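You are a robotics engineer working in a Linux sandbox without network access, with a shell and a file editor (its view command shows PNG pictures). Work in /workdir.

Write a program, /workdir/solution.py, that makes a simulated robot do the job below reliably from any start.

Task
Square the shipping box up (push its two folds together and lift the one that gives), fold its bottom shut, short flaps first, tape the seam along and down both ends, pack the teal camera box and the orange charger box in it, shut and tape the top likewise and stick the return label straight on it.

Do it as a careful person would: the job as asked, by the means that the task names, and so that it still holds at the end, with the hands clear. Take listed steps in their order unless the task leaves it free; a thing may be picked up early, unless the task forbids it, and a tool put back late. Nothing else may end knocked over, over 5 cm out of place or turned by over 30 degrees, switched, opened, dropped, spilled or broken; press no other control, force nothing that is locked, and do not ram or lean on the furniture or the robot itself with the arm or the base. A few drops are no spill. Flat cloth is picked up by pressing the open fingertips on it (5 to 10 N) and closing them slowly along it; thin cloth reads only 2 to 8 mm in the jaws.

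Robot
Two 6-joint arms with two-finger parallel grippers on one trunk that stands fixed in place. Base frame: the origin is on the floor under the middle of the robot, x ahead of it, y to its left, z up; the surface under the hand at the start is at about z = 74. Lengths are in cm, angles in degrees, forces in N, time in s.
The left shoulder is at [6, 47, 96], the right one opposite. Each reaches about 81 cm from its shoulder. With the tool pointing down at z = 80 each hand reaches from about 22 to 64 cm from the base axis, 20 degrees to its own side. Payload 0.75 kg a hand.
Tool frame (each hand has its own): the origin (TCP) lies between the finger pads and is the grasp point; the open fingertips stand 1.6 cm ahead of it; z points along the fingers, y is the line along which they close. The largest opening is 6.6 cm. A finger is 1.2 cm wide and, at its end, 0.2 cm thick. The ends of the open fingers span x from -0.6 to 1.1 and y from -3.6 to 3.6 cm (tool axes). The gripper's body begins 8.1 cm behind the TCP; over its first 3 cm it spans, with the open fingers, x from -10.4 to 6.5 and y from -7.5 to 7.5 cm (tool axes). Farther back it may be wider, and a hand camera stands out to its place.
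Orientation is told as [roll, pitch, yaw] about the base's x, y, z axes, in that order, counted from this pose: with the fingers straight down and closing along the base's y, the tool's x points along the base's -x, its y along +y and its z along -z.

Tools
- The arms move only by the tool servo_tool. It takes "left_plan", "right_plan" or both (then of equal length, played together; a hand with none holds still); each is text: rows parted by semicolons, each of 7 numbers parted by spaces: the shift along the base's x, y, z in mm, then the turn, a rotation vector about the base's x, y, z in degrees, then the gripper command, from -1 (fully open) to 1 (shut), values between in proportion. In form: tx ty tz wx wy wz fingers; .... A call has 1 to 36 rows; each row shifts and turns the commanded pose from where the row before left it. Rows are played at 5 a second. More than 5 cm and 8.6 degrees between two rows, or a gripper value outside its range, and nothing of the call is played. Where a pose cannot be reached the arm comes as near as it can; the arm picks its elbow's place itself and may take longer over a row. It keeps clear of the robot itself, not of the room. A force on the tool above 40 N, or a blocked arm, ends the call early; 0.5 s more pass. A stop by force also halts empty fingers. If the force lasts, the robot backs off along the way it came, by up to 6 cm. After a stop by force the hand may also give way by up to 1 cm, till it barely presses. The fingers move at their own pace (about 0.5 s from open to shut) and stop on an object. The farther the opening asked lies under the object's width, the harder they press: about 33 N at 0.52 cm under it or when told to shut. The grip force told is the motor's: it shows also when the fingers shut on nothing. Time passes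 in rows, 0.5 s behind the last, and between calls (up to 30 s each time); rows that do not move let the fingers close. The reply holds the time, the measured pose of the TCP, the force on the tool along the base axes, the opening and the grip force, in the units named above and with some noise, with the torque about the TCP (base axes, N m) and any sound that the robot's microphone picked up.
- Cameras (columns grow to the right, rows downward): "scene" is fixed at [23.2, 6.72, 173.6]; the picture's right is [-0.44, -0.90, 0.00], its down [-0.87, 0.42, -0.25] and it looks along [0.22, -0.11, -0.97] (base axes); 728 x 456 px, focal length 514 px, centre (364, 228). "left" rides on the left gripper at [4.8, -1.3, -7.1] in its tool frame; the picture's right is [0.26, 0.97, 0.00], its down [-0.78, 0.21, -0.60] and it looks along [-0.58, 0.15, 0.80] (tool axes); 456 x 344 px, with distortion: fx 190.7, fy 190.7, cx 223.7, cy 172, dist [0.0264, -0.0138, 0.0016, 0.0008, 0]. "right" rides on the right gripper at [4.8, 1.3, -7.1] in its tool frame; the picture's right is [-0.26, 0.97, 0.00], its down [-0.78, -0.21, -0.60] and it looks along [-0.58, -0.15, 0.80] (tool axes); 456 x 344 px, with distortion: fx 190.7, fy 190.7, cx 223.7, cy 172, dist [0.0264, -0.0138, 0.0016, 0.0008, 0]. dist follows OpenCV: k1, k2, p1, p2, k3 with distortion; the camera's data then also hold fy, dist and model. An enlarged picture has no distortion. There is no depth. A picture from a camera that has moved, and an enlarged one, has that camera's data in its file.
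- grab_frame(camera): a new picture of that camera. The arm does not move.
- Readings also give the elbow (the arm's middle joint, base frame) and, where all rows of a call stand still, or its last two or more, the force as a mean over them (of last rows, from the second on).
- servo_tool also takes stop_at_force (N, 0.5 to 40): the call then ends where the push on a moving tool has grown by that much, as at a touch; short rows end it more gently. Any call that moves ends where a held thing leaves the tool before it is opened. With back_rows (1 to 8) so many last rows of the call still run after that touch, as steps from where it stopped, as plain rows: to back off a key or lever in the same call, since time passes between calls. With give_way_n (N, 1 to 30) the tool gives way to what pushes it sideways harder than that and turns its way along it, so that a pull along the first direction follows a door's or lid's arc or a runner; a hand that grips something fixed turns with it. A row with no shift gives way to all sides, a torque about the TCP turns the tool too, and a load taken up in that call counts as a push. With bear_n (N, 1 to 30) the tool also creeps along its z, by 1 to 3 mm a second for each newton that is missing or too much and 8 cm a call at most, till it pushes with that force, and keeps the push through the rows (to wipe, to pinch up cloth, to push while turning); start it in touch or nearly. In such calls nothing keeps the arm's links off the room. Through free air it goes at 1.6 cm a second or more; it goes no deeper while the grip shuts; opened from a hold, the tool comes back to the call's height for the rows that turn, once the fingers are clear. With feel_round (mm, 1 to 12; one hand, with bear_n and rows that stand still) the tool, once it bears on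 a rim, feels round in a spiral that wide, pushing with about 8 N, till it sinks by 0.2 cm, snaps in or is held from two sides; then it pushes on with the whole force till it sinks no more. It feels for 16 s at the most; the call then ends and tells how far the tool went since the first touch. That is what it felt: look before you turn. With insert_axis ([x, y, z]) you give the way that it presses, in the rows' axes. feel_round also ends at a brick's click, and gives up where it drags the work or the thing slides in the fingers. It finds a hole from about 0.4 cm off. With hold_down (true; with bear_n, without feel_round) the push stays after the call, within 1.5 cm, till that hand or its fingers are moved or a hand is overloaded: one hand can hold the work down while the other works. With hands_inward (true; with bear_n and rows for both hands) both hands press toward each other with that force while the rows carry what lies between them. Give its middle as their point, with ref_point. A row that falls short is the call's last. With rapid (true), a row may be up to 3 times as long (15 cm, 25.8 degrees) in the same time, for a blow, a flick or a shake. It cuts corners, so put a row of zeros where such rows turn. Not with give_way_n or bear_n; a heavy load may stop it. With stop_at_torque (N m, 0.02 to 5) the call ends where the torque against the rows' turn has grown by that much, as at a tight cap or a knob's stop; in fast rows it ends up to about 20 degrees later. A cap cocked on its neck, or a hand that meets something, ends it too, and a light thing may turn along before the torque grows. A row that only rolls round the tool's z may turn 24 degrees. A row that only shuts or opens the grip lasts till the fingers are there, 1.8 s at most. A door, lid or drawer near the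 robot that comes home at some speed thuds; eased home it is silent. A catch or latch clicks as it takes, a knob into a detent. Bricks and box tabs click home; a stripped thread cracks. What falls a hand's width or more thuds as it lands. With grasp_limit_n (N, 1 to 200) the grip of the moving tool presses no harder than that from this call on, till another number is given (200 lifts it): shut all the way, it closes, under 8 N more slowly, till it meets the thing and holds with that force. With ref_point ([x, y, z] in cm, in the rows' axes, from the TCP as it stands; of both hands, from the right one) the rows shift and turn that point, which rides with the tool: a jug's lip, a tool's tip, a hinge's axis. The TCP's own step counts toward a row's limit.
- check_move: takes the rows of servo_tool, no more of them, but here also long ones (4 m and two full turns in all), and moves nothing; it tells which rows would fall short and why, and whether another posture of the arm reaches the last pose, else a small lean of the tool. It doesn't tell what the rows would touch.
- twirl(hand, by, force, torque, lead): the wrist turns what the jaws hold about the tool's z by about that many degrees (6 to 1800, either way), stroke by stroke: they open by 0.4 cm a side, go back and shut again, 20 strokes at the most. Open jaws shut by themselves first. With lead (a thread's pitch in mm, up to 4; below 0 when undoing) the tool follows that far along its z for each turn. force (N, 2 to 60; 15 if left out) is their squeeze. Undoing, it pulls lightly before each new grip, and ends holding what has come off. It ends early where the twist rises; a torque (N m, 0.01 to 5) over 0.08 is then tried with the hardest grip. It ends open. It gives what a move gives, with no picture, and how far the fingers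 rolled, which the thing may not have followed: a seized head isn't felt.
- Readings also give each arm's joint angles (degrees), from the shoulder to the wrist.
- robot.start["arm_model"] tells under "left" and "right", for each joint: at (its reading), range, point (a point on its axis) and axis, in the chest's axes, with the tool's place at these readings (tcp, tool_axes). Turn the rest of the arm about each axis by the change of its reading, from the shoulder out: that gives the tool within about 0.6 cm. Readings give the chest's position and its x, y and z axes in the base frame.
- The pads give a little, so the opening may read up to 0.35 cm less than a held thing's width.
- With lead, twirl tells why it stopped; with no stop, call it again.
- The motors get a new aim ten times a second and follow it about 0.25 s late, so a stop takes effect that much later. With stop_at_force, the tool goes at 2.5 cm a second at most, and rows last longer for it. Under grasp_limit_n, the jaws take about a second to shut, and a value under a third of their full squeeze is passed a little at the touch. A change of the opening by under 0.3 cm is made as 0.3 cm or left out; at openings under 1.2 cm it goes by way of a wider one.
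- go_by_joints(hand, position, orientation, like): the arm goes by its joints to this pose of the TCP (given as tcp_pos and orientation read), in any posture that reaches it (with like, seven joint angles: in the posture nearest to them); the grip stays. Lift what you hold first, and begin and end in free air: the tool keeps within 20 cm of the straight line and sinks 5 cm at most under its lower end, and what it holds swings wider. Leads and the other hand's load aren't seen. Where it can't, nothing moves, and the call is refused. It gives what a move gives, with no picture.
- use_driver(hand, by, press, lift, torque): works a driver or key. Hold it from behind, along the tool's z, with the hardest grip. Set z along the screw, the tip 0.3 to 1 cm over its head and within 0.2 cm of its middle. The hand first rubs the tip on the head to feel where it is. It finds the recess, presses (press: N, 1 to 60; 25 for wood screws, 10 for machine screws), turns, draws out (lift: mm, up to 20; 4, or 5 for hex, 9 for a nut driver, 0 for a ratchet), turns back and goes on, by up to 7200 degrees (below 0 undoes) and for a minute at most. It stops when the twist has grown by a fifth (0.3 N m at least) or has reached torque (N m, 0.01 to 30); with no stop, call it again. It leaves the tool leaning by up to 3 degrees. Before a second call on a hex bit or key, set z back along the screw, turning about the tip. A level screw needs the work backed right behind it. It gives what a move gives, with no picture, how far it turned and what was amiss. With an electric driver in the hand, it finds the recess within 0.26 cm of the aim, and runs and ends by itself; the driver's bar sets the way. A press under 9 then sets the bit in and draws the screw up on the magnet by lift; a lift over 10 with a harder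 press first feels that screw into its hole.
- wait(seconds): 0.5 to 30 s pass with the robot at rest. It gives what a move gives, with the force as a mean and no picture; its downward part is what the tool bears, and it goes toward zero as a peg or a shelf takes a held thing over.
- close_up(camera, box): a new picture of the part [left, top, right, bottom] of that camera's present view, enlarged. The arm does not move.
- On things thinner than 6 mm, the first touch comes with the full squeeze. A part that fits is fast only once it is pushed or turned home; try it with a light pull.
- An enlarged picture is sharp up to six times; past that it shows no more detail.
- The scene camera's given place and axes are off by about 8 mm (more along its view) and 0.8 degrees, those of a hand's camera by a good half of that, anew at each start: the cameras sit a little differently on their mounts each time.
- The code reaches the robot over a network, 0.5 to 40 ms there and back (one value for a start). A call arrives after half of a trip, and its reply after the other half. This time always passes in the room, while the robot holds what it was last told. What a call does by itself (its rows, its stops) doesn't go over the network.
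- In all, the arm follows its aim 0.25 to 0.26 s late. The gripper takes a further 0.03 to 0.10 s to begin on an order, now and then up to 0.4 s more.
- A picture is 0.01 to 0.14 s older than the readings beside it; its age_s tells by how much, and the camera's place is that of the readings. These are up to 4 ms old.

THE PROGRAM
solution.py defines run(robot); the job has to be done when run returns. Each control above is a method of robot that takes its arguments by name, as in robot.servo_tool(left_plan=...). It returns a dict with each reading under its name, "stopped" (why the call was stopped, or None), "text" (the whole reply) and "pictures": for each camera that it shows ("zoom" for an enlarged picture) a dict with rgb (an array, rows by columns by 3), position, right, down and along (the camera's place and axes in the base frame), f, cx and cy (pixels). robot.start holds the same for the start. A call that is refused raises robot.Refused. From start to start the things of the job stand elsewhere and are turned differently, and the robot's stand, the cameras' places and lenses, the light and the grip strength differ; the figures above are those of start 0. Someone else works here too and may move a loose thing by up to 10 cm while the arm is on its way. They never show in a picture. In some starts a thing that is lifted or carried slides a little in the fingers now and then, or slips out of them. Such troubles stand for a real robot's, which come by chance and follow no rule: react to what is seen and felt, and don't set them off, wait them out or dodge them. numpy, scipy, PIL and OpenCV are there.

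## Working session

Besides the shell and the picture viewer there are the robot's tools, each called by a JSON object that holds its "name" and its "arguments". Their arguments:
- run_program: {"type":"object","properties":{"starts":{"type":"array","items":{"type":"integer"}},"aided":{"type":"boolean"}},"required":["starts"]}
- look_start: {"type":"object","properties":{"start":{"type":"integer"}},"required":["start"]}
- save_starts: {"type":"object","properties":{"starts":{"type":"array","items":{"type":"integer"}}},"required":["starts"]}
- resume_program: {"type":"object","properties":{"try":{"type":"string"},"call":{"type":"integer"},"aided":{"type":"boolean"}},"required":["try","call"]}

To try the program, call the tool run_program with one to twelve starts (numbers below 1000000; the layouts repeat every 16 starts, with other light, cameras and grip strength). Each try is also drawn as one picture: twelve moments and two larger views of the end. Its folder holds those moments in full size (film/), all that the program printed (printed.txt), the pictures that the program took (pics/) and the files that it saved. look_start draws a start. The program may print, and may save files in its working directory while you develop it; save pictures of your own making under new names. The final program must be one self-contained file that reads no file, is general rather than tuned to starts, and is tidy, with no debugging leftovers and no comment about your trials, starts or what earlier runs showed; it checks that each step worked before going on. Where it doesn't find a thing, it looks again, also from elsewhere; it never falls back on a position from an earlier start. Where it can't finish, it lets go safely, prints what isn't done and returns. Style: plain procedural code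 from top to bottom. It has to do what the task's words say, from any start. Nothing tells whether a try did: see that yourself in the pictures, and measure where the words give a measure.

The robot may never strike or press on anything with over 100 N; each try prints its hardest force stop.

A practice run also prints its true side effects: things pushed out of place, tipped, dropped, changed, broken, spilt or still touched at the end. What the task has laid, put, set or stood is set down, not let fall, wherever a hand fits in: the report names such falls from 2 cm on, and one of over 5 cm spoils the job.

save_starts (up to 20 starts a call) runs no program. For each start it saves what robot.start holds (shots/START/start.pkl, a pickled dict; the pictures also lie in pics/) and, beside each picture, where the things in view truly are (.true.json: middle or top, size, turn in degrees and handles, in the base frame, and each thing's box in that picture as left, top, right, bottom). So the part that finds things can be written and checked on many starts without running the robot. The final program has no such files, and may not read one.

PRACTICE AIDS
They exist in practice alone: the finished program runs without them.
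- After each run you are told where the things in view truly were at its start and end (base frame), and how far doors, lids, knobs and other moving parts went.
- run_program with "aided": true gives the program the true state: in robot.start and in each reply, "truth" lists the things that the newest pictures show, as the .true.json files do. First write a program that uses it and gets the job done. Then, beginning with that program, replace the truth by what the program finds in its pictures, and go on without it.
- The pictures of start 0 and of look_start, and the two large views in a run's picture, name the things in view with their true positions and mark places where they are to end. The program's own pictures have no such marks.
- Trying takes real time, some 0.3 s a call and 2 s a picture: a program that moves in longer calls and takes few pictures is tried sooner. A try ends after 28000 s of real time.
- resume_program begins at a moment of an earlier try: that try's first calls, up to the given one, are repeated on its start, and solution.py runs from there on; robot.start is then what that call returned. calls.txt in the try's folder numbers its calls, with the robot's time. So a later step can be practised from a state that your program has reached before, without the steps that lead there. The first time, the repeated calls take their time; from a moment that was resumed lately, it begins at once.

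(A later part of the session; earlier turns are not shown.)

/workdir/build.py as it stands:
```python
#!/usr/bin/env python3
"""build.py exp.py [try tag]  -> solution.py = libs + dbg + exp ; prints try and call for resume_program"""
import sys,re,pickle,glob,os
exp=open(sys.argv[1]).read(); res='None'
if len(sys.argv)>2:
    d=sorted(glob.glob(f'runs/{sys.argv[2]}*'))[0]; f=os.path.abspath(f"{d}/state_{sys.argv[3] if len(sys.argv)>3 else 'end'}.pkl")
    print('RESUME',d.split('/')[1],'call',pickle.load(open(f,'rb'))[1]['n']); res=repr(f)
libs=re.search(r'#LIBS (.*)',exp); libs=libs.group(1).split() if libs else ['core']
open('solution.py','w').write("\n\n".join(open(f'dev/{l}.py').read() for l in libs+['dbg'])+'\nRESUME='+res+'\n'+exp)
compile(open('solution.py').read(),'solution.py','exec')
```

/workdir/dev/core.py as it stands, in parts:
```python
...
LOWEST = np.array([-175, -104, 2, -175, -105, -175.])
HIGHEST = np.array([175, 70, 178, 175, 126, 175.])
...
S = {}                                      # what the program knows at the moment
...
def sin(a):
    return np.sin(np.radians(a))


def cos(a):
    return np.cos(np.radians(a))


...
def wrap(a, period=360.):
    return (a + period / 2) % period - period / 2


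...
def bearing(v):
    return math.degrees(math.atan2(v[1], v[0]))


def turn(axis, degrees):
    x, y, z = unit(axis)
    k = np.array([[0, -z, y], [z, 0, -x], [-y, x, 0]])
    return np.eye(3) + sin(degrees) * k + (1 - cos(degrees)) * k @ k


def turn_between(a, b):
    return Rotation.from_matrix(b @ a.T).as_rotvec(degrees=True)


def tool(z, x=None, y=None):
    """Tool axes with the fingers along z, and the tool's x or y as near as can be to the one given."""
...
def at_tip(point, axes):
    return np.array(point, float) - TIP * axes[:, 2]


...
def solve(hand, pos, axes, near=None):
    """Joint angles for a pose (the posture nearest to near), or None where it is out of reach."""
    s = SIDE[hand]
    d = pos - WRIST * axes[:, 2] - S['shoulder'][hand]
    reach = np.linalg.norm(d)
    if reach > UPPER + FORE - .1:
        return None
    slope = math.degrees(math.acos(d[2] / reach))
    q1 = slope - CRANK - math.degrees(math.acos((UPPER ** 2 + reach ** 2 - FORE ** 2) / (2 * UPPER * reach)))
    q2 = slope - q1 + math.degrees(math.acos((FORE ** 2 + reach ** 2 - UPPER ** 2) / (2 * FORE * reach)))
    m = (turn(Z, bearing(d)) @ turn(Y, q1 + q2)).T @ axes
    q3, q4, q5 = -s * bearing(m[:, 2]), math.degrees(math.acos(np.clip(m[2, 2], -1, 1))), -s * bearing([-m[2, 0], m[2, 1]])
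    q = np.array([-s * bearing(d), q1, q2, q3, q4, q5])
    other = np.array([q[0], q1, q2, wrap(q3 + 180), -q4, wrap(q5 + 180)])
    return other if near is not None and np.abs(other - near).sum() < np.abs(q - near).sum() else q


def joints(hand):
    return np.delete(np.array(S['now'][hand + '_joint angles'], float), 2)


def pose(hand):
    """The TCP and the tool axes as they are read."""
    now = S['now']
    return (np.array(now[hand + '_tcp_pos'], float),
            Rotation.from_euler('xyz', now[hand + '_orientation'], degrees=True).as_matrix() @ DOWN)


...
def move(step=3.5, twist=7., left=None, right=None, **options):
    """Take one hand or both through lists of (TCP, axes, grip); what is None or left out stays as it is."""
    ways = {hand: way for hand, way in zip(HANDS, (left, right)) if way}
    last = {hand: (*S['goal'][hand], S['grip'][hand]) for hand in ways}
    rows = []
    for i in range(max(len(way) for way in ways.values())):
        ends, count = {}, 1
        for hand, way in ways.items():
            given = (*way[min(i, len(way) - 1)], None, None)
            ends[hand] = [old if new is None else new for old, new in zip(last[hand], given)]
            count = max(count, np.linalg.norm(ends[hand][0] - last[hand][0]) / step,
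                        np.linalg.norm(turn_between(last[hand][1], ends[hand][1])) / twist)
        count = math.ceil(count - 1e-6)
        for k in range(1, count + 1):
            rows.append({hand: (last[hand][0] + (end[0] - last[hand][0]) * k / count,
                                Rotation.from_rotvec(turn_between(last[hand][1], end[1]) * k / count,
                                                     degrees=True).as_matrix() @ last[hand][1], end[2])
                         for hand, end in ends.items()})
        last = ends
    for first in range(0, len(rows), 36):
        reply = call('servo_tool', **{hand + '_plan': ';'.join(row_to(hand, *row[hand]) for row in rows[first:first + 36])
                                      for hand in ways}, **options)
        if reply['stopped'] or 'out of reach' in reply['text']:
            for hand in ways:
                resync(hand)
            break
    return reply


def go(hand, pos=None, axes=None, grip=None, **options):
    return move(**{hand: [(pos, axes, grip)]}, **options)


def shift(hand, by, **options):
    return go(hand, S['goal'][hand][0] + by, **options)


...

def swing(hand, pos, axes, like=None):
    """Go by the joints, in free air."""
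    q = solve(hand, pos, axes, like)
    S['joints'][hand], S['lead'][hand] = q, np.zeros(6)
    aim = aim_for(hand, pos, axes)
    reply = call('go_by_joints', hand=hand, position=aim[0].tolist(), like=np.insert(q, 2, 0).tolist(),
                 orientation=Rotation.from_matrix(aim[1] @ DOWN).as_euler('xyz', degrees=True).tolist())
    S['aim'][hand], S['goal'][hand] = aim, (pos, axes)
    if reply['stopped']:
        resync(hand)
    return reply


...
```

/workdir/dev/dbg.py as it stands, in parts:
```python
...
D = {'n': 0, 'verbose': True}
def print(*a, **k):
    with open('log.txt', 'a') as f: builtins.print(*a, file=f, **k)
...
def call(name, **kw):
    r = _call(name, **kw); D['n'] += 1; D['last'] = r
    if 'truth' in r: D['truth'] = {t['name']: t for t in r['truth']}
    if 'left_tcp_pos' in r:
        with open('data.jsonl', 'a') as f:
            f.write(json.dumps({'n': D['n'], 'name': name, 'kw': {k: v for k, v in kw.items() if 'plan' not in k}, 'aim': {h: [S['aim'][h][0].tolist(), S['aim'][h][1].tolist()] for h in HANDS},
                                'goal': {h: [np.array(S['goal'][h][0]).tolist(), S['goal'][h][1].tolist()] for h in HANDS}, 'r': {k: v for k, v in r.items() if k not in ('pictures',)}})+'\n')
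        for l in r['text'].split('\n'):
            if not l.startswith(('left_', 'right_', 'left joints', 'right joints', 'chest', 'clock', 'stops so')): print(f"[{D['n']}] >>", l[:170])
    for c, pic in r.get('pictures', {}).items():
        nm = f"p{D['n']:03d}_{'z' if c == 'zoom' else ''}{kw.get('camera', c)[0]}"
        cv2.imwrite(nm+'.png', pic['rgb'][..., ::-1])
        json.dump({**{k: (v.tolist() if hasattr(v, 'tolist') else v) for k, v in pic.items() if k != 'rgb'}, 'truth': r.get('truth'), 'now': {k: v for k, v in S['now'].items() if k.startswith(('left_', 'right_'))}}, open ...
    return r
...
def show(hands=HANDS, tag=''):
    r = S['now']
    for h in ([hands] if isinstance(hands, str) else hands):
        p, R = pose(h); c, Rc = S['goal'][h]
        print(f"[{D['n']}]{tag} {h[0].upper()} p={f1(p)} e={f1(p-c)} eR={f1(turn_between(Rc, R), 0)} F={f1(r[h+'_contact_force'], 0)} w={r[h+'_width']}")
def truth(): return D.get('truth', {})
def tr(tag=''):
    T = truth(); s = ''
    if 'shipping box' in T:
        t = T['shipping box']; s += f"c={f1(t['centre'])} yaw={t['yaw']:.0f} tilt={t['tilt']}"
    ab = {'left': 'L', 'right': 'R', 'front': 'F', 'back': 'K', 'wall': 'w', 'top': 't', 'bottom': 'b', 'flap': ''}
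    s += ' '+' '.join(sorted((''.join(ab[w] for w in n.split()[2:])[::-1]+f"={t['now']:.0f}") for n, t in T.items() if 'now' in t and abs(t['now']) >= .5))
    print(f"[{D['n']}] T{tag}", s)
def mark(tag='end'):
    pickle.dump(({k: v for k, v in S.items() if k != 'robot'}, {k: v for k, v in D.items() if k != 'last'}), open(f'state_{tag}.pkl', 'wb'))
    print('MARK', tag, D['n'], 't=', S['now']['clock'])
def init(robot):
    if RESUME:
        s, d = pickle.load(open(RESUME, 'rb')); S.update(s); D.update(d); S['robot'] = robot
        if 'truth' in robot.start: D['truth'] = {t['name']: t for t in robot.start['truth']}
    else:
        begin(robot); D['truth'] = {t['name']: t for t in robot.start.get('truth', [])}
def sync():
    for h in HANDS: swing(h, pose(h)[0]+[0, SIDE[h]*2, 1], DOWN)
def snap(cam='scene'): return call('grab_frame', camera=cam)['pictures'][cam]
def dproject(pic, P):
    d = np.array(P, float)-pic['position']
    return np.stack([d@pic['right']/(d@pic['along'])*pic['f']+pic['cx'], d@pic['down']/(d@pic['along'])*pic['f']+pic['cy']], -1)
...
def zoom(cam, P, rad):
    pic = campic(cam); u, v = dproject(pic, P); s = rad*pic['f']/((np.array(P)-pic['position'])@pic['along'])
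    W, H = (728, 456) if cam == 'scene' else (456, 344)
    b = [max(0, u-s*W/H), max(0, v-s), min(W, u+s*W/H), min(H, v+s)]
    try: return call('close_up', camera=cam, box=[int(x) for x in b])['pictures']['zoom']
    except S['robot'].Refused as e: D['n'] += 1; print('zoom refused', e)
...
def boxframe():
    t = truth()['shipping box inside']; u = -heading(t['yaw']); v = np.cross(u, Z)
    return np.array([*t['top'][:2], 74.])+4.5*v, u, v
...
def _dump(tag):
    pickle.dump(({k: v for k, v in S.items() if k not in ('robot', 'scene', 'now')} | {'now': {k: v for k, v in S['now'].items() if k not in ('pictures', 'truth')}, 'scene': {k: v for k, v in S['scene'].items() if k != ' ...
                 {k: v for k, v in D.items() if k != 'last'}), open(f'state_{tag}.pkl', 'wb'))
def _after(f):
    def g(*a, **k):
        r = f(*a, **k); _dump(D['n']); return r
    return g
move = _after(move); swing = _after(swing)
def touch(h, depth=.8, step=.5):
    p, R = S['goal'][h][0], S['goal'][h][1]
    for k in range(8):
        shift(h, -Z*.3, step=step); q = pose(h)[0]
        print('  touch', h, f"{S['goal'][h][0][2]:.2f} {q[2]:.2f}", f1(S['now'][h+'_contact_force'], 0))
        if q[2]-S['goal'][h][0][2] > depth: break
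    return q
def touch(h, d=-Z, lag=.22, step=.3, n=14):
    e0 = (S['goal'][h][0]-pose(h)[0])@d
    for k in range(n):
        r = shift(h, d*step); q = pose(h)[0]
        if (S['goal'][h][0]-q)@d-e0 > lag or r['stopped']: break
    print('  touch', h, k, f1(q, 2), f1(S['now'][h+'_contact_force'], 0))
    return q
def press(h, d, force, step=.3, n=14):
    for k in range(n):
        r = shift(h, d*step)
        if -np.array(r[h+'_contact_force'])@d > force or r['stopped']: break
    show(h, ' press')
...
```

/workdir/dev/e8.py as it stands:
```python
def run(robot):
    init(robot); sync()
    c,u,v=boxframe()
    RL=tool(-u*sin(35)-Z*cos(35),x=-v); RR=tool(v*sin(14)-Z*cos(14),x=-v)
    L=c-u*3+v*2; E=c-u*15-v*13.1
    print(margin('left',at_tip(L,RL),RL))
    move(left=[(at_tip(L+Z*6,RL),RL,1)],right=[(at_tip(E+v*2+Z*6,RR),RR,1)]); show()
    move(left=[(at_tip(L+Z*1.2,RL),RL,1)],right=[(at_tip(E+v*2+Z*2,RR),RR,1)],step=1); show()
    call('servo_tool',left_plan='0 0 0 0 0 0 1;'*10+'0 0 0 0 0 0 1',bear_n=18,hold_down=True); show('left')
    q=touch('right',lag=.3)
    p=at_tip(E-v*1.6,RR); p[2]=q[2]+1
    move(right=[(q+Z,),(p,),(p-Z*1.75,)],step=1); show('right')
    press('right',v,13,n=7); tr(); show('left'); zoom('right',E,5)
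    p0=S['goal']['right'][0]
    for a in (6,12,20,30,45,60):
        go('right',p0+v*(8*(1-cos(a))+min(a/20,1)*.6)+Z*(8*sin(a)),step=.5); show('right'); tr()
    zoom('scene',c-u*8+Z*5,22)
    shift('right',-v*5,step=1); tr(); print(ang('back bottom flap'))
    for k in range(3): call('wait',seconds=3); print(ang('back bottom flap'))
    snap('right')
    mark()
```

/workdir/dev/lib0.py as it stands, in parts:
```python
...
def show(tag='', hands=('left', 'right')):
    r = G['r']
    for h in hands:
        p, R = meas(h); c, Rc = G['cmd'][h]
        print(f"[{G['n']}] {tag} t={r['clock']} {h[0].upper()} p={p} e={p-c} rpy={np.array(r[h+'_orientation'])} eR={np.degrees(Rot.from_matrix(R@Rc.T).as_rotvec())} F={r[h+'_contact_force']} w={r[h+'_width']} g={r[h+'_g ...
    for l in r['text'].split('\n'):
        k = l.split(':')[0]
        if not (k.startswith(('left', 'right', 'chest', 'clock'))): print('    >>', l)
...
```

{"name": "run_program", "arguments": {"starts": [11], "aided": true}}

```text
start 11: the program ran to its end; ended at 43 s after 40 calls; force stops 0; side effects: none; picture: runs/020_start11/film.png
truly, at the start (base frame, cm): teal camera box middle [47.7, 18.7, 76.1], turned -63.0 degrees; shipping box inside top [41.9, -8.3, 82.3], turned -97.0 degrees; orange charger box middle [32.6, 12.3, 75.7], turned 81.0 degrees; return label middle [58.9, 12.5, 81.5], turned -90.0 degrees; shipping box left bottom flap middle [38.1, -4.8, 74.8], turned to 0.0 degrees (shut 90.0, open 0.0); shipping box front bottom flap middle [37.3, -7.7, 74.2], turned to 0.0 degrees (shut 90.0, open 0.0); shipping box back bottom flap middle [35.3, -23.6, 75.1], turned to 0.0 degrees (shut 90.0, open 0.0); shipping box left wall middle [46.8, -5.9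, 74.8], turned to 2.0 degrees (shut 90.0, open 0.0); shipping box back wall middle [44.3, -24.7, 75.1], turned to 178.0 degrees (shut 90.0, open 0.0); shipping box left top flap middle [55.4, -7.0, 74.8], turned to 0.0 degrees (shut 90.0, open 0.0); shipping box front top flap middle [55.4, -10.0, 74.2], turned to 0.0 degrees (shut 90.0, open 0.0); shipping box back top flap middle [53.4, -25.9, 75.1], turned to 0.0 degrees (shut 90.0, open 0.0); label feeder middle [61.5, 12.5, 77.7], turned -90.0 degrees
truly, at the end (base frame, cm): shipping box middle [46.4, -8.9, 74.2], turned -97.0 degrees; teal camera box middle [47.7, 18.7, 76.1], turned -63.0 degrees; shipping box inside top [41.9, -8.3, 82.3], turned -97.0 degrees; orange charger box middle [32.6, 12.3, 75.7], turned 81.0 degrees; return label middle [58.9, 12.5, 81.5], turned -90.0 degrees; shipping box left wall middle [46.8, -5.9, 74.8], turned to 2.0 degrees (shut 90.0, open 0.0); shipping box back bottom flap middle [35.3, -23.6, 75.1], turned to 0.0 degrees (shut 90.0, open 0.0); shipping box left bottom flap middle [38.1, -4.8, 74.8], turned to 0.0 degrees (shut 90.0, open 0.0); shipping box front bottom flap middle [37.3, -7.7, 74.2], turned to 0.0 degrees (shut 90.0, open 0.0); shipping box left top flap middle [55.4, -7.0, 74.8], turned to 0.0 degrees (shut 90.0, open 0.0); shipping box front top flap middle [55.4, -10.0, 74.2], turned to 0.0 degrees (shut 90.0, open 0.0); shipping box back wall middle [44.3, -24.7, 75.1], turned to 178.0 degrees (shut 90.0, open 0.0); shipping box back top flap middle [53.4, -25.9, 75.1], turned to 0.0 degrees (shut 90.0, open 0.0); label feeder middle [61.5, 12.5, 77.7], turned -90.0 degrees; shipping box leaflet middle [78.5, -20.5, 87.3], turned -90.0 degrees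; red tape gun middle [49.5, -55.5, 76.9], turned 10.0 degrees
truly, parts that move: shipping box left bottom flap turns from 90 (shut) to 0 (open) degrees: 0 at the start, 0 to 0 on the way, 0 at the end; shipping box front bottom flap turns from 90 (shut) to 0 (open) degrees: 0 at the start, 0 to 0 on the way, 0 at the end; shipping box back bottom flap turns from 90 (shut) to 0 (open) degrees: 0 at the start, 0 to 0 on the way, 0 at the end; shipping box left wall turns from 90 (shut) to 0 (open) degrees: 2 at the start, 2 to 2 on the way, 2 at the end; shipping box back wall turns from 90 (shut) to 0 (open) degrees: 178 at the start, 178 to 178 on the way, 178 at the end; shipping box left top flap turns from 90 (shut) to 0 (open) degrees: 0 at the start, 0 to 0 on the way, 0 at the end; shipping box front top flap turns from 90 (shut) to 0 (open) degrees: 0 at the start, 0 to 0 on the way, 0 at the end; shipping box back top flap turns from 90 (shut) to 0 (open) degrees: 0 at the start, 0 to 0 on the way, 0 at the end
```

```bash
cd /workdir && ./l 020 260; ./m 020 3 0.7
```

```text
== 020_start11
-99
[3] >> left hand out of reach, approached as far as the arm can: row 12 (row 12: joint 2 at its end (1 is at the shoulder); short by 3.2 cm and 1.0 degrees)
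[3] L p=45.2 -7.8 85.3 e=0.0 0.0 0.0 eR=0 0 0 F=-10 10 3 w=0.0
[3] R p=33.1 -21.7 83.2 e=0.0 0.0 0.0 eR=0 0 0 F=1 1 4 w=0.0
[4] >> left hand out of reach, approached as far as the arm can: row 2 (row 2: joint 2 at its end (1 is at the shoulder); short by 1.1 cm and 0.0 degrees)
[4] L p=45.5 -8.1 85.8 e=0.0 0.0 0.0 eR=0 0 0 F=-9 8 9 w=0.0
[4] R p=33.1 -21.9 82.2 e=0.0 0.0 0.0 eR=0 0 0 F=1 2 5 w=0.0
[5] >> left hand out of reach, approached as far as the arm can: row 2 (row 2: joint 2 at its end (1 is at the shoulder); short by 0.0 cm and 0.0 degrees)
[5] L p=45.5 -8.0 84.2 e=0.0 0.1 -1.6 eR=0 0 0 F=-14 15 5 w=0.0
  touch right 13 33.24 -21.78 78.14 2 2 4
[20] R p=29.7 -21.8 77.5 e=0.1 0.1 0.1 eR=-0 -0 -0 F=2 3 4 w=0.0
[27] press R p=31.9 -22.2 77.6 e=0.2 -0.0 0.2 eR=0 -0 -0 F=-5 -7 2 w=0.0
[27] T  wK=178 wL=2
[27] L p=45.5 -8.2 84.6 e=0.1 -0.1 -1.2 eR=-0 0 -0 F=-9 10 5 w=0.0
[29] R p=32.0 -22.2 78.2 e=0.1 -0.1 -0.0 eR=-0 0 -0 F=-1 0 -8 w=0.0
[29] T  wK=178 wL=2
[30] R p=32.3 -22.3 79.0 e=0.2 -0.1 -0.1 eR=-0 0 -0 F=-1 -1 -8 w=0.0
[30] T  wK=178 wL=2
[31] R p=32.9 -22.4 80.2 e=0.2 -0.1 0.1 eR=-0 0 -0 F=-1 0 -8 w=0.0
[31] T  wK=178 wL=2
[32] R p=33.5 -22.3 81.3 e=0.2 0.0 -0.1 eR=-0 0 -0 F=-0 -1 -7 w=0.0
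[32] T  wK=178 wL=2
[33] R p=34.8 -22.5 83.0 e=0.2 -0.0 -0.1 eR=-0 0 -0 F=-1 -0 -7 w=0.0
[33] T  wK=178 wL=2
[34] R p=36.4 -22.7 84.3 e=0.2 -0.0 -0.0 eR=-0 0 -0 F=-0 1 -7 w=0.0
[34] T  wK=178 wL=2
[36] T  wK=178 wL=2
0.0
0.0
0.0
0.0
MARK end 40 t= 42.5
```

View /workdir/pics/m.png

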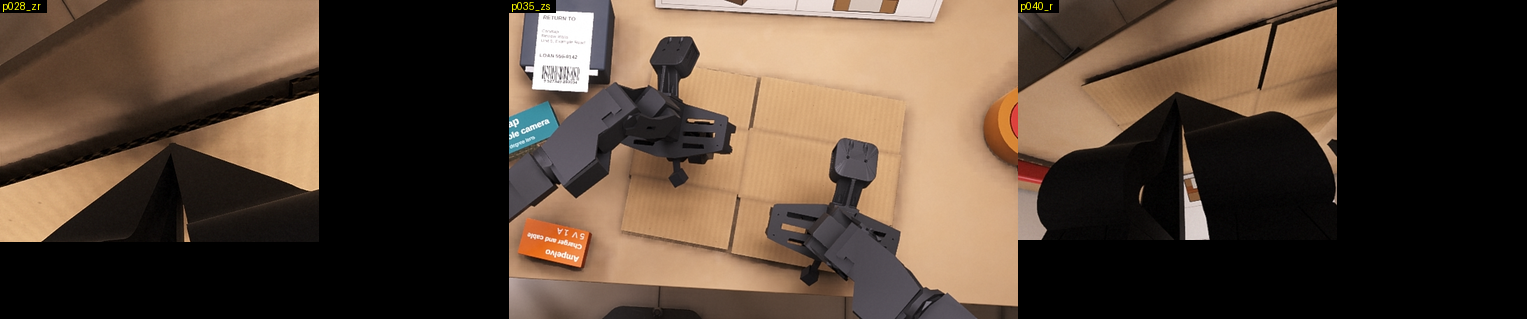

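```bash
cd /workdir && cat > dev/t_top.py <<'E'
import pickle,numpy as np,cv2,sys
def top(pic,z=74,k=2.2,xr=(10,95),yr=(-85,55)):
    xs=np.arange(xr[1],xr[0],-1/k); ys=np.arange(yr[1],yr[0],-1/k)
    P=np.stack([*np.meshgrid(xs,ys,indexing='ij'),np.full((len(xs),len(ys)),z)],-1)-np.array(pic['position'])
    w=P@np.array(pic['along'])
    im=cv2.remap(pic['rgb'][...,::-1].copy(),(P@np.array(pic['right'])/w*pic['f']+pic['cx']).astype('f4'),(P@np.array(pic['down'])/w*pic['f']+pic['cy']).astype('f4'),cv2.INTER_LINEAR)
    for x in range(20,95,20): cv2.line(im,(0,int((xr[1]-x)*k)),(im.shape[1],int((xr[1]-x)*k)),(255,255,0),1)
    for y in range(-80,55,20): cv2.line(im,(int((yr[1]-y)*k),0),(int((yr[1]-y)*k),im.shape[0]),(255,255,0) if y else (0,0,255),1)
    return im
ims=[]
for s in range(16):
    st=pickle.load(open(f'shots/{s}/start.pkl','rb')); im=top(st['pictures']['scene']); cv2.putText(im,str(s),(3,18),0,.6,(0,255,255),2); ims.append(im)
cv2.imwrite('pics/m.png',np.vstack([np.hstack(ims[i:i+4]) for i in range(0,16,4)]))
E
python3 dev/t_top.py
```

```text
(no output)
```

View /workdir/pics/m.png

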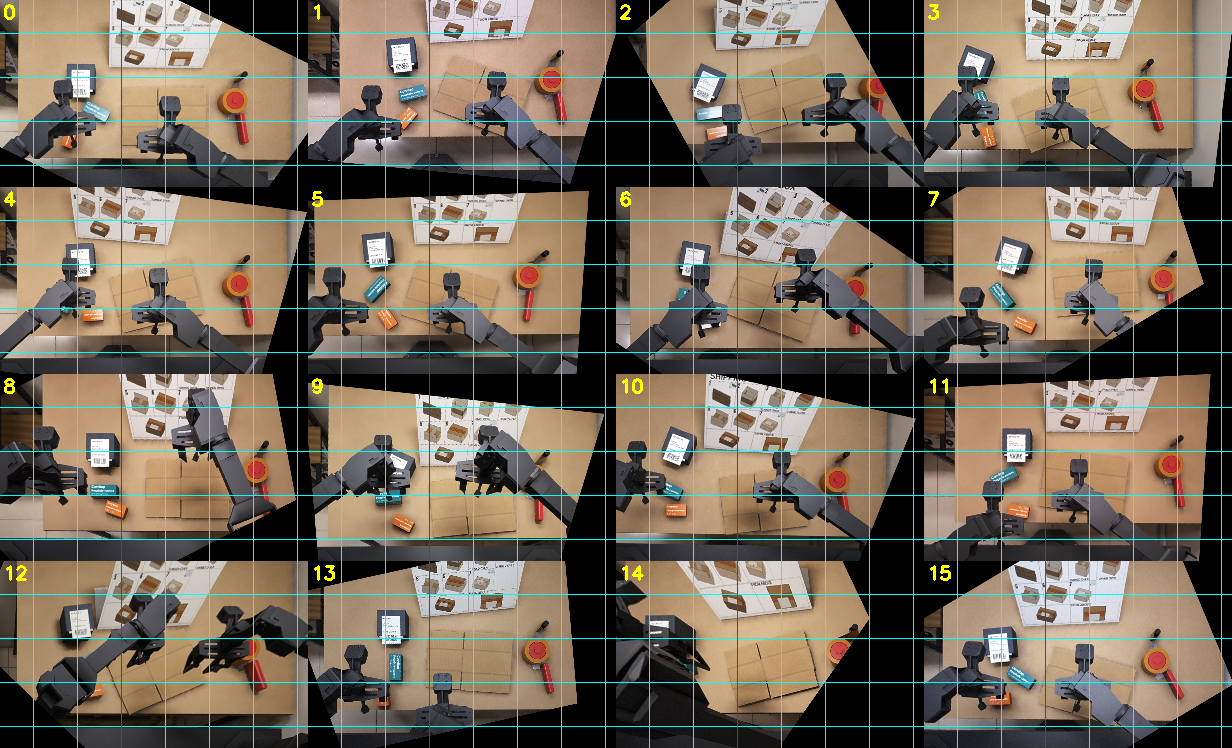

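```bash
cd /workdir && python3 - <<'E'
s=open('dev/core.py').read()
s=s.replace('''def joints(hand):''','''def slack(hand, pos, axes):
    """How many degrees the joints stay from their ends at this pose."""
    q = solve(hand, pos, axes, S['joints'][hand])
    return -99. if q is None else min((q - LOWEST).min(), (HIGHEST - q).min(), q[2] - 14)


def leaning(hand, tip, axes):
    """These tool axes, leant toward the shoulder as far as it takes to bring the fingertips to tip."""
    about = np.cross(tip - S['shoulder'][hand], Z)
    for angle in range(0, 70, 2):
        leant = turn(about, angle) @ axes
        if slack(hand, at_tip(tip, leant), leant) > 3:
            return leant
    return axes


def joints(hand):''')
open('dev/core.py','w').write(s)
s=open('dev/dbg.py').read()
s=s.replace('''        r = f(*a, **k); _dump(D['n']); return r''','''        r = f(*a, **k); _dump(D['n'])
        if 'out of reach' in r['text'] and D.get('strict', True): show(); raise RuntimeError('reach')
        return r''')
open('dev/dbg.py','w').write(s)
E
sed -i 's/    L=c-u\*3+v\*2; E=c-u\*15-v\*13.1/    L=c-u*3+v*2; E=c-u*15-v*13.1; RL=leaning("left",L,tool(-u*sin(20)-Z*cos(20),x=-v)); print(RL[:,2])/' dev/e8.py; python3 build.py dev/e8.py
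```

```text
(no output)
```

{"name": "run_program", "arguments": {"starts": [3], "aided": true}}

```text
start 3: the program ran to its end; ended at 38 s after 29 calls; force stops 0; side effects: parcel left is still touched; picture: runs/021_start3/film.png
truly, at the start (base frame, cm): shipping box middle [41.5, 0.0, 74.2], turned -70.0 degrees; teal camera box middle [47.2, 26.9, 76.1], turned -158.0 degrees; shipping box inside top [37.3, -1.5, 82.3], turned -70.0 degrees; orange charger box middle [33.0, 24.6, 75.7], turned 14.0 degrees; return label middle [61.4, 30.5, 81.5], turned -112.0 degrees; shipping box left bottom flap middle [32.3, -0.1, 74.8], turned to 0.0 degrees (shut 90.0, open 0.0); shipping box front bottom flap middle [32.9, -3.1, 74.2], turned to 0.0 degrees (shut 90.0, open 0.0); shipping box left wall middle [40.5, 2.8, 74.8], turned to 2.0 degrees (shut 90.0, open 0.0); shipping box back bottom flap middle [38.3, -18.2, 75.1], turned to 0.0 degrees (shut 90.0, open 0.0); shipping box back wall middle [46.9, -15.1, 75.1], turned to 178.0 degrees (shut 90.0, open 0.0); shipping box left top flap middle [48.7, 5.8, 74.8], turned to 0.0 degrees (shut 90.0, open 0.0); shipping box front top flap middle [50.1, 3.0, 74.2], turned to 0.0 degrees (shut 90.0, open 0.0); shipping box back top flap middle [55.5, -12.0, 75.1], turned to 0.0 degrees (shut 90.0, open 0.0); label feeder middle [63.8, 29.5, 77.7], turned -112.0 degrees
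truly, at the end (base frame, cm): shipping box middle [42.9, -1.5, 74.2], turned -69.0 degrees; teal camera box middle [47.2, 26.9, 76.1], turned -158.0 degrees; shipping box inside top [38.7, -3.1, 82.3], turned -69.0 degrees; orange charger box middle [33.0, 24.6, 75.7], turned 14.0 degrees; return label middle [61.4, 30.5, 81.5], turned -112.0 degrees; shipping box left wall middle [41.8, 1.3, 74.8], turned to 2.0 degrees (shut 90.0, open 0.0); shipping box front top flap middle [51.4, 1.8, 74.2], turned to 0.1 degrees (shut 90.0, open 0.0); shipping box left top flap middle [50.0, 4.5, 74.8], turned to 0.0 degrees (shut 90.0, open 0.0); shipping box back bottom flap middle [40.2, -19.7, 75.1], turned to 0.1 degrees (shut 90.0, open 0.0); shipping box front bottom flap middle [34.4, -4.8, 74.2], turned to 0.1 degrees (shut 90.0, open 0.0); shipping box left bottom flap middle [33.7, -1.9, 74.8], turned to 0.0 degrees (shut 90.0, open 0.0); shipping box right bottom flap middle [41.6, -22.4, 74.4], turned to -0.1 degrees (shut 90.0, open 0.0); shipping box back wall middle [48.7, -16.4, 75.1], turned to 178.0 degrees (shut 90.0, open 0.0); shipping box back top flap middle [57.2, -13.1, 75.1], turned to 0.0 degrees (shut 90.0, open 0.0); red tape gun middle [49.7, -45.2, 76.9], turned 17.0 degrees; shipping box leaflet middle [77.7, -13.2, 87.3], turned -90.0 degrees
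truly, parts that move: shipping box left bottom flap turns from 90 (shut) to 0 (open) degrees: 0 at the start, 0 to 0 on the way, 0 at the end; shipping box front bottom flap turns from 90 (shut) to 0 (open) degrees: 0 at the start, 0 to 0.1 on the way, 0.1 at the end; shipping box left wall turns from 90 (shut) to 0 (open) degrees: 2 at the start, 2 to 2 on the way, 2 at the end; shipping box back bottom flap turns from 90 (shut) to 0 (open) degrees: 0 at the start, -5.8 to 0.5 on the way, 0.1 at the end; shipping box back wall turns from 90 (shut) to 0 (open) degrees: 178 at the start, 178 to 178 on the way, 178 at the end; shipping box left top flap turns from 90 (shut) to 0 (open) degrees: 0 at the start, 0 to 0 on the way, 0 at the end; shipping box front top flap turns from 90 (shut) to 0 (open) degrees: 0 at the start, 0 to 0.1 on the way, 0.1 at the end; shipping box back top flap turns from 90 (shut) to 0 (open) degrees: 0 at the start, 0 to 0 on the way, 0 at the end
```

```bash
cd /workdir && ./l 021 260; ./m 021 3 0.6
```

```text
== 021_start3
[ 0.12 -0.32 -0.94]
13.037180344511079
[3] L p=44.0 -1.7 81.9 e=-0.2 -0.1 0.4 eR=-0 0 0 F=-10 11 2 w=0.0
[3] R p=35.8 -18.1 81.6 e=-0.1 -0.1 0.1 eR=0 0 -0 F=1 1 4 w=0.0
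[4] L p=44.1 -1.7 77.0 e=-0.2 -0.1 0.3 eR=-0 -0 0 F=0 -1 3 w=0.0
[4] R p=35.9 -18.1 77.5 e=-0.0 -0.2 -0.0 eR=-0 0 -0 F=1 1 4 w=0.0
[5] L p=44.9 -2.8 76.8 e=0.7 -1.2 0.1 eR=-2 -1 0 F=-10 14 19 w=0.0
  touch right 2 35.87 -18.15 76.92 -2 -3 13
[9] R p=32.3 -19.3 76.1 e=-0.2 -0.1 -0.0 eR=0 -0 0 F=1 1 5 w=0.0
[16] press R p=33.9 -18.7 76.1 e=-0.5 -0.2 -0.1 eR=-0 0 0 F=-10 -10 6 w=0.0
[16] T c=42.4 -1.3 74.2 yaw=-70 tilt=0 bK=0 wK=178 wL=2
[16] L p=45.0 -2.9 76.9 e=0.8 -1.3 0.2 eR=-2 -1 0 F=-9 11 20 w=0.0
[18] R p=34.1 -18.7 76.4 e=-0.6 -0.3 -0.6 eR=-1 1 -0 F=-2 -3 -10 w=0.0
[18] T c=42.5 -1.3 74.2 yaw=-70 tilt=0 bK=-2 wK=178 wL=2
[19] R p=34.3 -18.7 77.0 e=-0.6 -0.4 -0.8 eR=-1 1 -0 F=-4 -3 -11 w=0.0
[19] T c=42.6 -1.4 74.2 yaw=-70 tilt=0 bK=-6 wK=178 wL=2
[20] R p=35.5 -18.2 78.7 e=-0.0 -0.0 -0.2 eR=-0 0 -0 F=0 -1 -7 w=0.0
[20] T c=42.8 -1.4 74.2 yaw=-69 tilt=0 wK=178 wL=2
[21] R p=36.0 -17.9 79.9 e=-0.0 -0.0 -0.2 eR=-0 0 -0 F=0 1 -8 w=0.0
[21] T c=42.9 -1.4 74.2 yaw=-69 tilt=0 wK=178 wL=2
[22] R p=37.2 -17.5 81.6 e=-0.0 0.0 -0.3 eR=-0 0 -0 F=-0 1 -7 w=0.0
[22] T c=42.9 -1.5 74.2 yaw=-69 tilt=0 wK=178 wL=2
[23] R p=38.8 -16.9 83.1 e=0.0 0.0 0.0 eR=0 0 0 F=-6 -5 2 w=0.0
[23] T c=42.9 -1.5 74.2 yaw=-69 tilt=0 wK=178 wL=2
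[25] T c=42.9 -1.5 74.2 yaw=-69 tilt=0 wK=178 wL=2
0.1
0.1
0.1
0.1
MARK end 29 t= 38.3
```

View /workdir/pics/m.png

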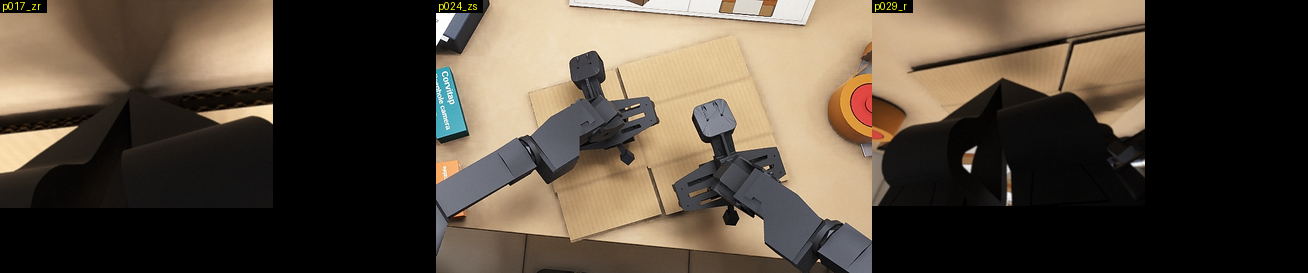

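```bash
cd /workdir && cat > dev/e8.py <<'E'
def run(robot):
    init(robot); sync()
    c,u,v=boxframe()
    L=c+u*8; RL=leaning("left",L,tool(-u*sin(15)-Z*cos(15),x=-v))
    E=c-u*14-v*13.1
    RR=tool(v*sin(55)-Z*cos(55),x=u); low=RR[:,1]*np.sign(-RR[2,1])
    at=lambda P: at_tip(P,RR)-3.3*low
    print(slack('right',at(E),RR),solve('right',at(E),RR,S['joints']['right']))
    move(left=[(at_tip(L+Z*6,RL),RL,1)],right=[(at(E+v*2+Z*8),RR,-1)]); show()
    move(left=[(at_tip(L+Z*1.2,RL),RL,1)],right=[(at(E+v*2+Z*2.5),RR,-1)],step=1); show()
    press('left',-Z,16,step=.4)
    go('right',at(E-v*1.5+Z*2.5)); go('right',at(E-v*1.5+Z*1.2),step=1); q=touch('right',lag=.3)
    go('right',q+Z*.7); go('right',q+Z*.2,step=.3); show('right')
    press('right',v,12,n=8); tr(); zoom('right',E,5)
    for d in (Z*.7,Z*.7+v*.5,v*1.5,v*1.5-Z*.5,v*1.5-Z*.5,v*1.5-Z*.5,v*1):
        shift('right',d,step=.4); show('right'); tr()
    zoom('scene',c-u*8+Z*5,22); snap('right')
    mark()
E
python3 build.py dev/e8.py
```

```text
(no output)
```

{"name": "run_program", "arguments": {"starts": [3], "aided": true}}

```text
start 3: the program crashed; ended at 4 s after 3 calls; force stops 0; side effects: none; picture: runs/022_start3/film.png
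truly, at the start (base frame, cm): shipping box middle [41.5, 0.0, 74.2], turned -70.0 degrees; teal camera box middle [47.2, 26.9, 76.1], turned -158.0 degrees; shipping box inside top [37.3, -1.5, 82.3], turned -70.0 degrees; orange charger box middle [33.0, 24.6, 75.7], turned 14.0 degrees; return label middle [61.4, 30.5, 81.5], turned -112.0 degrees; shipping box left bottom flap middle [32.3, -0.1, 74.8], turned to 0.0 degrees (shut 90.0, open 0.0); shipping box front bottom flap middle [32.9, -3.1, 74.2], turned to 0.0 degrees (shut 90.0, open 0.0); shipping box left wall middle [40.5, 2.8, 74.8], turned to 2.0 degrees (shut 90.0, open 0.0); shipping box back bottom flap middle [38.3, -18.2, 75.1], turned to 0.0 degrees (shut 90.0, open 0.0); shipping box back wall middle [46.9, -15.1, 75.1], turned to 178.0 degrees (shut 90.0, open 0.0); shipping box left top flap middle [48.7, 5.8, 74.8], turned to 0.0 degrees (shut 90.0, open 0.0); shipping box front top flap middle [50.1, 3.0, 74.2], turned to 0.0 degrees (shut 90.0, open 0.0); shipping box back top flap middle [55.5, -12.0, 75.1], turned to 0.0 degrees (shut 90.0, open 0.0); label feeder middle [63.8, 29.5, 77.7], turned -112.0 degrees
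truly, at the end (base frame, cm): shipping box middle [41.5, 0.0, 74.2], turned -70.0 degrees; teal camera box middle [47.2, 26.9, 76.1], turned -158.0 degrees; shipping box inside top [37.3, -1.5, 82.3], turned -70.0 degrees; orange charger box middle [33.0, 24.6, 75.7], turned 14.0 degrees; return label middle [61.4, 30.5, 81.5], turned -112.0 degrees; shipping box left wall middle [40.5, 2.8, 74.8], turned to 2.0 degrees (shut 90.0, open 0.0); shipping box back bottom flap middle [38.3, -18.2, 75.1], turned to 0.0 degrees (shut 90.0, open 0.0); shipping box left top flap middle [48.7, 5.8, 74.8], turned to 0.0 degrees (shut 90.0, open 0.0); shipping box left bottom flap middle [32.3, -0.1, 74.8], turned to 0.0 degrees (shut 90.0, open 0.0); shipping box front top flap middle [50.1, 3.0, 74.2], turned to 0.0 degrees (shut 90.0, open 0.0); shipping box front bottom flap middle [32.9, -3.1, 74.2], turned to 0.0 degrees (shut 90.0, open 0.0); shipping box back wall middle [46.9, -15.1, 75.1], turned to 178.0 degrees (shut 90.0, open 0.0); shipping box back top flap middle [55.5, -12.0, 75.1], turned to 0.0 degrees (shut 90.0, open 0.0); label feeder middle [63.8, 29.5, 77.7], turned -112.0 degrees; red tape gun middle [49.7, -45.2, 76.9], turned 17.0 degrees; shipping box leaflet middle [77.7, -13.2, 87.3], turned -90.0 degrees
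truly, parts that move: shipping box left bottom flap turns from 90 (shut) to 0 (open) degrees: 0 at the start, 0 to 0 on the way, 0 at the end; shipping box front bottom flap turns from 90 (shut) to 0 (open) degrees: 0 at the start, 0 to 0 on the way, 0 at the end; shipping box left wall turns from 90 (shut) to 0 (open) degrees: 2 at the start, 2 to 2 on the way, 2 at the end; shipping box back bottom flap turns from 90 (shut) to 0 (open) degrees: 0 at the start, 0 to 0 on the way, 0 at the end; shipping box back wall turns from 90 (shut) to 0 (open) degrees: 178 at the start, 178 to 178 on the way, 178 at the end; shipping box left top flap turns from 90 (shut) to 0 (open) degrees: 0 at the start, 0 to 0 on the way, 0 at the end; shipping box front top flap turns from 90 (shut) to 0 (open) degrees: 0 at the start, 0 to 0 on the way, 0 at the end; shipping box back top flap turns from 90 (shut) to 0 (open) degrees: 0 at the start, 0 to 0 on the way, 0 at the end
Traceback (most recent call last):
  File "solution.py", line 353, in run
    move(left=[(at_tip(L+Z*6,RL),RL,1)],right=[(at(E+v*2+Z*8),RR,-1)]); show()
    ~~~~^^^^^^^^^^^^^^^^^^^^^^^^^^^^^^^^^^^^^^^^^^^^^^^^^^^^^^^^^^^^^^
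  File "solution.py", line 313, in g
    if 'out of reach' in r['text'] and D.get('strict', True): show(); raise RuntimeError('reach')
                                                                      ^^^^^^^^^^^^^^^^^^^^^^^^^^^
RuntimeError: reach
```

```bash
cd /workdir && ./l 022 260; ./m 022 3 0.7
```

```text
== 022_start3
38.25384731571665 [ 61.21  31.75 135.72  48.52 -46.08  78.55]
[3] >> right hand out of reach, approached as far as the arm can: row 11 (row 11: joint 6 at its end (1 is at the shoulder); short by 1.5 cm and 6.0 degrees)
[3] L p=38.0 10.4 85.8 e=0.0 0.0 0.0 eR=0 0 0 F=-7 7 1 w=0.0
[3] R p=36.1 -14.2 89.4 e=0.0 0.0 0.0 eR=0 0 0 F=1 0 3 w=6.6
Traceback (most recent call last):
  File "solution.py", line 353, in run
    move(left=[(at_tip(L+Z*6,RL),RL,1)],right=[(at(E+v*2+Z*8),RR,-1)]); show()
    ~~~~^^^^^^^^^^^^^^^^^^^^^^^^^^^^^^^^^^^^^^^^^^^^^^^^^^^^^^^^^^^^^^
  File "solution.py", line 313, in g
    if 'out of reach' in r['text'] and D.get('strict', True): show(); raise RuntimeError('reach')
                                                                      ^^^^^^^^^^^^^^^^^^^^^^^^^^^
RuntimeError: reachls: cannot access '/workdir/runs/022_start3/p[0-9]*.png': No such file or directory
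Traceback (most recent call last):
  File "/workdir/mont.py", line 7, in <module>
    w=max(i.width for i in ims); h=max(i.height for i in ims)
ValueError: max() iterable argument is empty
```

View /workdir/pics/m.png

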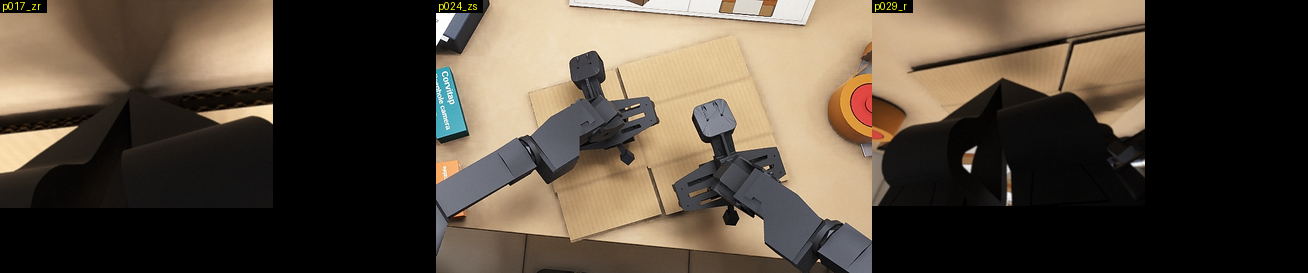

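```bash
cd /workdir && python3 - <<'E'
s=open('dev/core.py').read()
a=s.index('    q = np.array([-s * bearing(d)'); b=s.index('def leaning(')
s=s[:a]+'''    both = np.array([[-s * bearing(d), q1, q2, q3, q4, q5], [-s * bearing(d), q1, q2, wrap(q3 + 180), -q4, wrap(q5 + 180)]])
    if near is None:
        return both
    both = near + wrap(both - near)
    return both[np.abs(both - near).sum(1).argmin()]


def slack(q):
    """How many degrees the joints stay from their ends."""
    return -99. if q is None else min((q - LOWEST).min(), (HIGHEST - q).min(), q[2] - 14)


def between(a, b, part):
    return a[0] + (b[0] - a[0]) * part, Rotation.from_rotvec(turn_between(a[1], b[1]) * part, degrees=True).as_matrix() @ a[1]


def trace(hand, poses, q):
    """The least slack of the joints on the way through these poses, beginning in posture q."""
    least = slack(q)
    for a, b in zip(poses, poses[1:]):
        count = 1 + int(max(np.linalg.norm(b[0] - a[0]) / 3, np.linalg.norm(turn_between(a[1], b[1])) / 8))
        for k in range(count):
            q, last = solve(hand, *between(a, b, (k + 1) / count), q), q
            if q is None:
                return -99.
            least = min(least, slack(q), 45 - np.abs(q - last).max())
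    return least


def posture(hand, poses):
    """The posture at the first of these poses from which the arm gets through them best, and its slack."""
    both = solve(hand, *poses[0][:2])
    if both is None:
        return None, -99.
    slacks = [trace(hand, poses, q) for q in both]
    best = np.argmax([min(least, 12) - .01 * np.abs(q - S['joints'][hand]).sum() for q, least in zip(both, slacks)])
    return both[best], slacks[best]


'''+s[b:]
s=s.replace("if slack(hand, at_tip(tip, leant), leant) > 3:","if posture(hand, [(at_tip(tip, leant), leant)])[1] > 3:")
s=s.replace('''"""Joint angles for a pose (the posture nearest to near), or None where it is out of reach."""''','''"""Joint angles for a pose: the posture nearest to near, else both postures; None where it is out of reach."""''')
s=s.replace('''            rows.append({hand: (last[hand][0] + (end[0] - last[hand][0]) * k / count,
                                Rotation.from_rotvec(turn_between(last[hand][1], end[1]) * k / count,
                                                     degrees=True).as_matrix() @ last[hand][1], end[2])
                         for hand, end in ends.items()})''','''            rows.append({hand: (*between(last[hand], end, k / count), end[2]) for hand, end in ends.items()})''')
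s=s.replace('''def swing(hand, pos, axes, like=None):
    """Go by the joints, in free air."""
    q = solve(hand, pos, axes, like)
''','''def swing(hand, pos, axes, then=()):
    """Go by the joints, in free air, into the posture that suits the poses that follow."""
    q = posture(hand, [(pos, axes), *then])[0]
''')
open('dev/core.py','w').write(s)
s=open('dev/dbg.py').read()
s=s.replace("raise RuntimeError('reach')","raise Abort()")
s+='''
class Abort(Exception): pass
def run(robot):
    try: exp(robot)
    except Abort: print('ABORT')
    except Exception:
        import traceback; print(traceback.format_exc()[-900:])
'''
open('dev/dbg.py','w').write(s)
E
cat > dry.py <<'E'
#!/usr/bin/env python3
"""dry.py START : kinematic dry run of solution.py (no physics)"""
import sys,os,pickle,json,copy,runpy,shutil,numpy as np
from scipy.spatial.transform import Rotation as Rot
st=int(sys.argv[1]); d=f'/tmp/dry_start{st}'; shutil.rmtree(d,ignore_errors=True); os.makedirs(d)
start=pickle.load(open(f'/workdir/shots/{st%16}/start.pkl','rb'))
T=json.load(open(f'/workdir/shots/{st%16}/pics/000_scene.true.json')); start['truth']=T if isinstance(T,list) else T['things']
os.chdir(d); ns={}; exec(compile(open('/workdir/solution.py').read(),'solution.py','exec'),ns)
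S=ns['S']; H=('left','right')
G=np.array([[x,y,z] for x in(-10.4,0,6.5) for y in(-2,2) for z in(-8.1,-11.1)]+[[x,y,z] for x in(-2,2) for y in(-7.5,-4,4,7.5) for z in(-8.1,-11.1)]+[[0,0,-15],[0,0,-20],[0,0,-4],[0,0,0]])
class R:
    class Refused(Exception): pass
    def __init__(s): s.start=start; s.q=None; s.n=0; s.t=0; s.w={h:6.6 for h in H}; s.said=set()
    def setup(s):
        if s.q is None:
            s.q={h:np.delete(np.array(S['now'][h+'_joint angles'],float),2) for h in H}; s.p={h:copy.deepcopy(S['aim'][h]) for h in H}; s.n=ns['D']['n']
        s.n+=1
    def warn(s,k,m):
        if (s.n,k) not in s.said: s.said.add((s.n,k)); ns['print'](f'  !![{s.n}]',k,m)
    def pts(s,h):
        P,_,t,m=ns['chain'](h,s.q[h]); return t+G@m.T, np.linspace(P[2],P[3],7)
    def chk(s,h):
        g,f=s.pts(h); g2,f2=s.pts('left' if h=='right' else 'right')
        if g[:-2,2].min()<74.8: s.warn(h+' table',round(g[:-2,2].min(),1))
        a=np.vstack([g,f])
        if ((a[:,0]<17)&(a[:,2]<85)).any(): s.warn(h+' body','')
        dd=np.linalg.norm(a[:,None]-np.vstack([g2,f2])[None],axis=-1).min()
        if dd<4: s.warn(h+' other arm',round(dd,1))
    def reply(s,text=''):
        r={'clock':s.t,'stopped':None,'text':text,'truth':start['truth']}
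        for h in H:
            _,_,p,m=ns['chain'](h,s.q[h]); F=np.zeros(3)
            r.update({h+'_tcp_pos':p.tolist(),h+'_orientation':Rot.from_matrix(m@ns['DOWN']).as_euler('xyz',degrees=True).tolist(),h+'_contact_force':F.tolist(),h+'_mean force':F.tolist(),h+'_wrist_torque':[0,0,0],h+'_width':s.w[h],h+'_grasp_force':0,h+'_joint angles':np.insert(s.q[h],2,0).tolist()})
        return r
    def servo_tool(s,**k):
        s.setup(); rows={h:np.array([[float(x) for x in r.split()] for r in k[h+'_plan'].split(';')]) for h in H if h+'_plan' in k}
        for i in range(len(list(rows.values())[0])):
            s.t+=.2
            for h,r in rows.items():
                p,m=s.p[h]; s.p[h]=(p+r[i,:3]/10,Rot.from_rotvec(r[i,3:6],degrees=True).as_matrix()@m); s.w[h]=3.3*(1-r[i,6])
                q=ns['solve'](h,*s.p[h],s.q[h])
                if ns['slack'](q)<0: s.warn(h+' LIMIT',(i,None if q is None else q.round()))
                if q is not None:
                    if np.abs(q-s.q[h]).max()>35: s.warn(h+' fast',(i,q.round()))
                    s.q[h]=q
                s.chk(h)
        s.t+=.5; return s.reply()
    def go_by_joints(s,hand,position,orientation,like):
        s.setup(); m=Rot.from_euler('xyz',orientation,degrees=True).as_matrix()@ns['DOWN']; s.p[hand]=(np.array(position),m)
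        q0=s.q[hand]; q=ns['solve'](hand,np.array(position),m,np.delete(np.array(like),2))
        if ns['slack'](q)<0: s.warn(hand+' LIMIT',q)
        for a in np.linspace(0,1,12): s.q[hand]=q0+(q-q0)*a; s.chk(hand)
        s.t+=2; return s.reply()
    def wait(s,seconds): s.setup(); s.t+=seconds; return s.reply()
    def grab_frame(s,camera): s.setup(); return {'text':'','stopped':None,'pictures':{camera:start['pictures'][camera]}}
    def close_up(s,camera,box): s.setup(); return {'text':'','stopped':None,'pictures':{'zoom':start['pictures'][camera]}}
    def check_move(s,**k): s.setup(); return {'text':''}
r=R(); ns['run'](r)
L=open('log.txt').read().split('\n'); print('\n'.join(l[:200] for l in L if len(sys.argv)>2 or not l.startswith(('[','  touch')))); print('dry t=',round(r.t))
E
cat > dev/e8.py <<'E'
def exp(robot):
    init(robot); sync()
    c,u,v=boxframe()
    L=c+u*8; RL=leaning("left",L,tool(-u*sin(15)-Z*cos(15),x=-v))
    E=c-u*14-v*13.1
    RR=tool(v*sin(55)-Z*cos(55),x=-u); low=RR[:,1]*np.sign(-RR[2,1])
    at=lambda P: at_tip(P,RR)-3.3*low
    way=[(at(E+v*2+Z*15),RR),(at(E),RR),(at(E+v*8),RR)]
    print(posture('right',way))
    go('left',at_tip(L+Z*20+u*8,RL),RL,1)
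    swing('right',*way[0],way[1:])
    move(left=[(at_tip(L+Z*6,RL),RL,1)],right=[(at(E+v*2+Z*8),RR,-1)]); show()
    move(left=[(at_tip(L+Z*1.2,RL),RL,1)],right=[(at(E+v*2+Z*2.5),RR,-1)],step=1); show()
    press('left',-Z,16,step=.4,n=6)
    go('right',at(E-v*1.5+Z*2.5)); go('right',at(E-v*1.5+Z*1.2),step=1); q=touch('right',lag=.3,n=8)
    go('right',q+Z*.7); go('right',q+Z*.2,step=.3); show('right')
    press('right',v,12,n=8); tr(); zoom('right',E,5)
    for d in (Z*.7,Z*.7+v*.5,v*1.5,v*1.5-Z*.5,v*1.5-Z*.5,v*1.5-Z*.5,v*1):
        shift('right',d,step=.4); show('right'); tr()
    zoom('scene',c-u*8+Z*5,22); snap('right')
    mark()
E
python3 build.py dev/e8.py && python3 dry.py 3
```

```text
(array([ 58.59,   3.78, 131.86, -96.34,  30.94,  31.97]), np.float64(34.17938094137527))
MARK end 42 t= 37.600000000000016

dry t= 38
```

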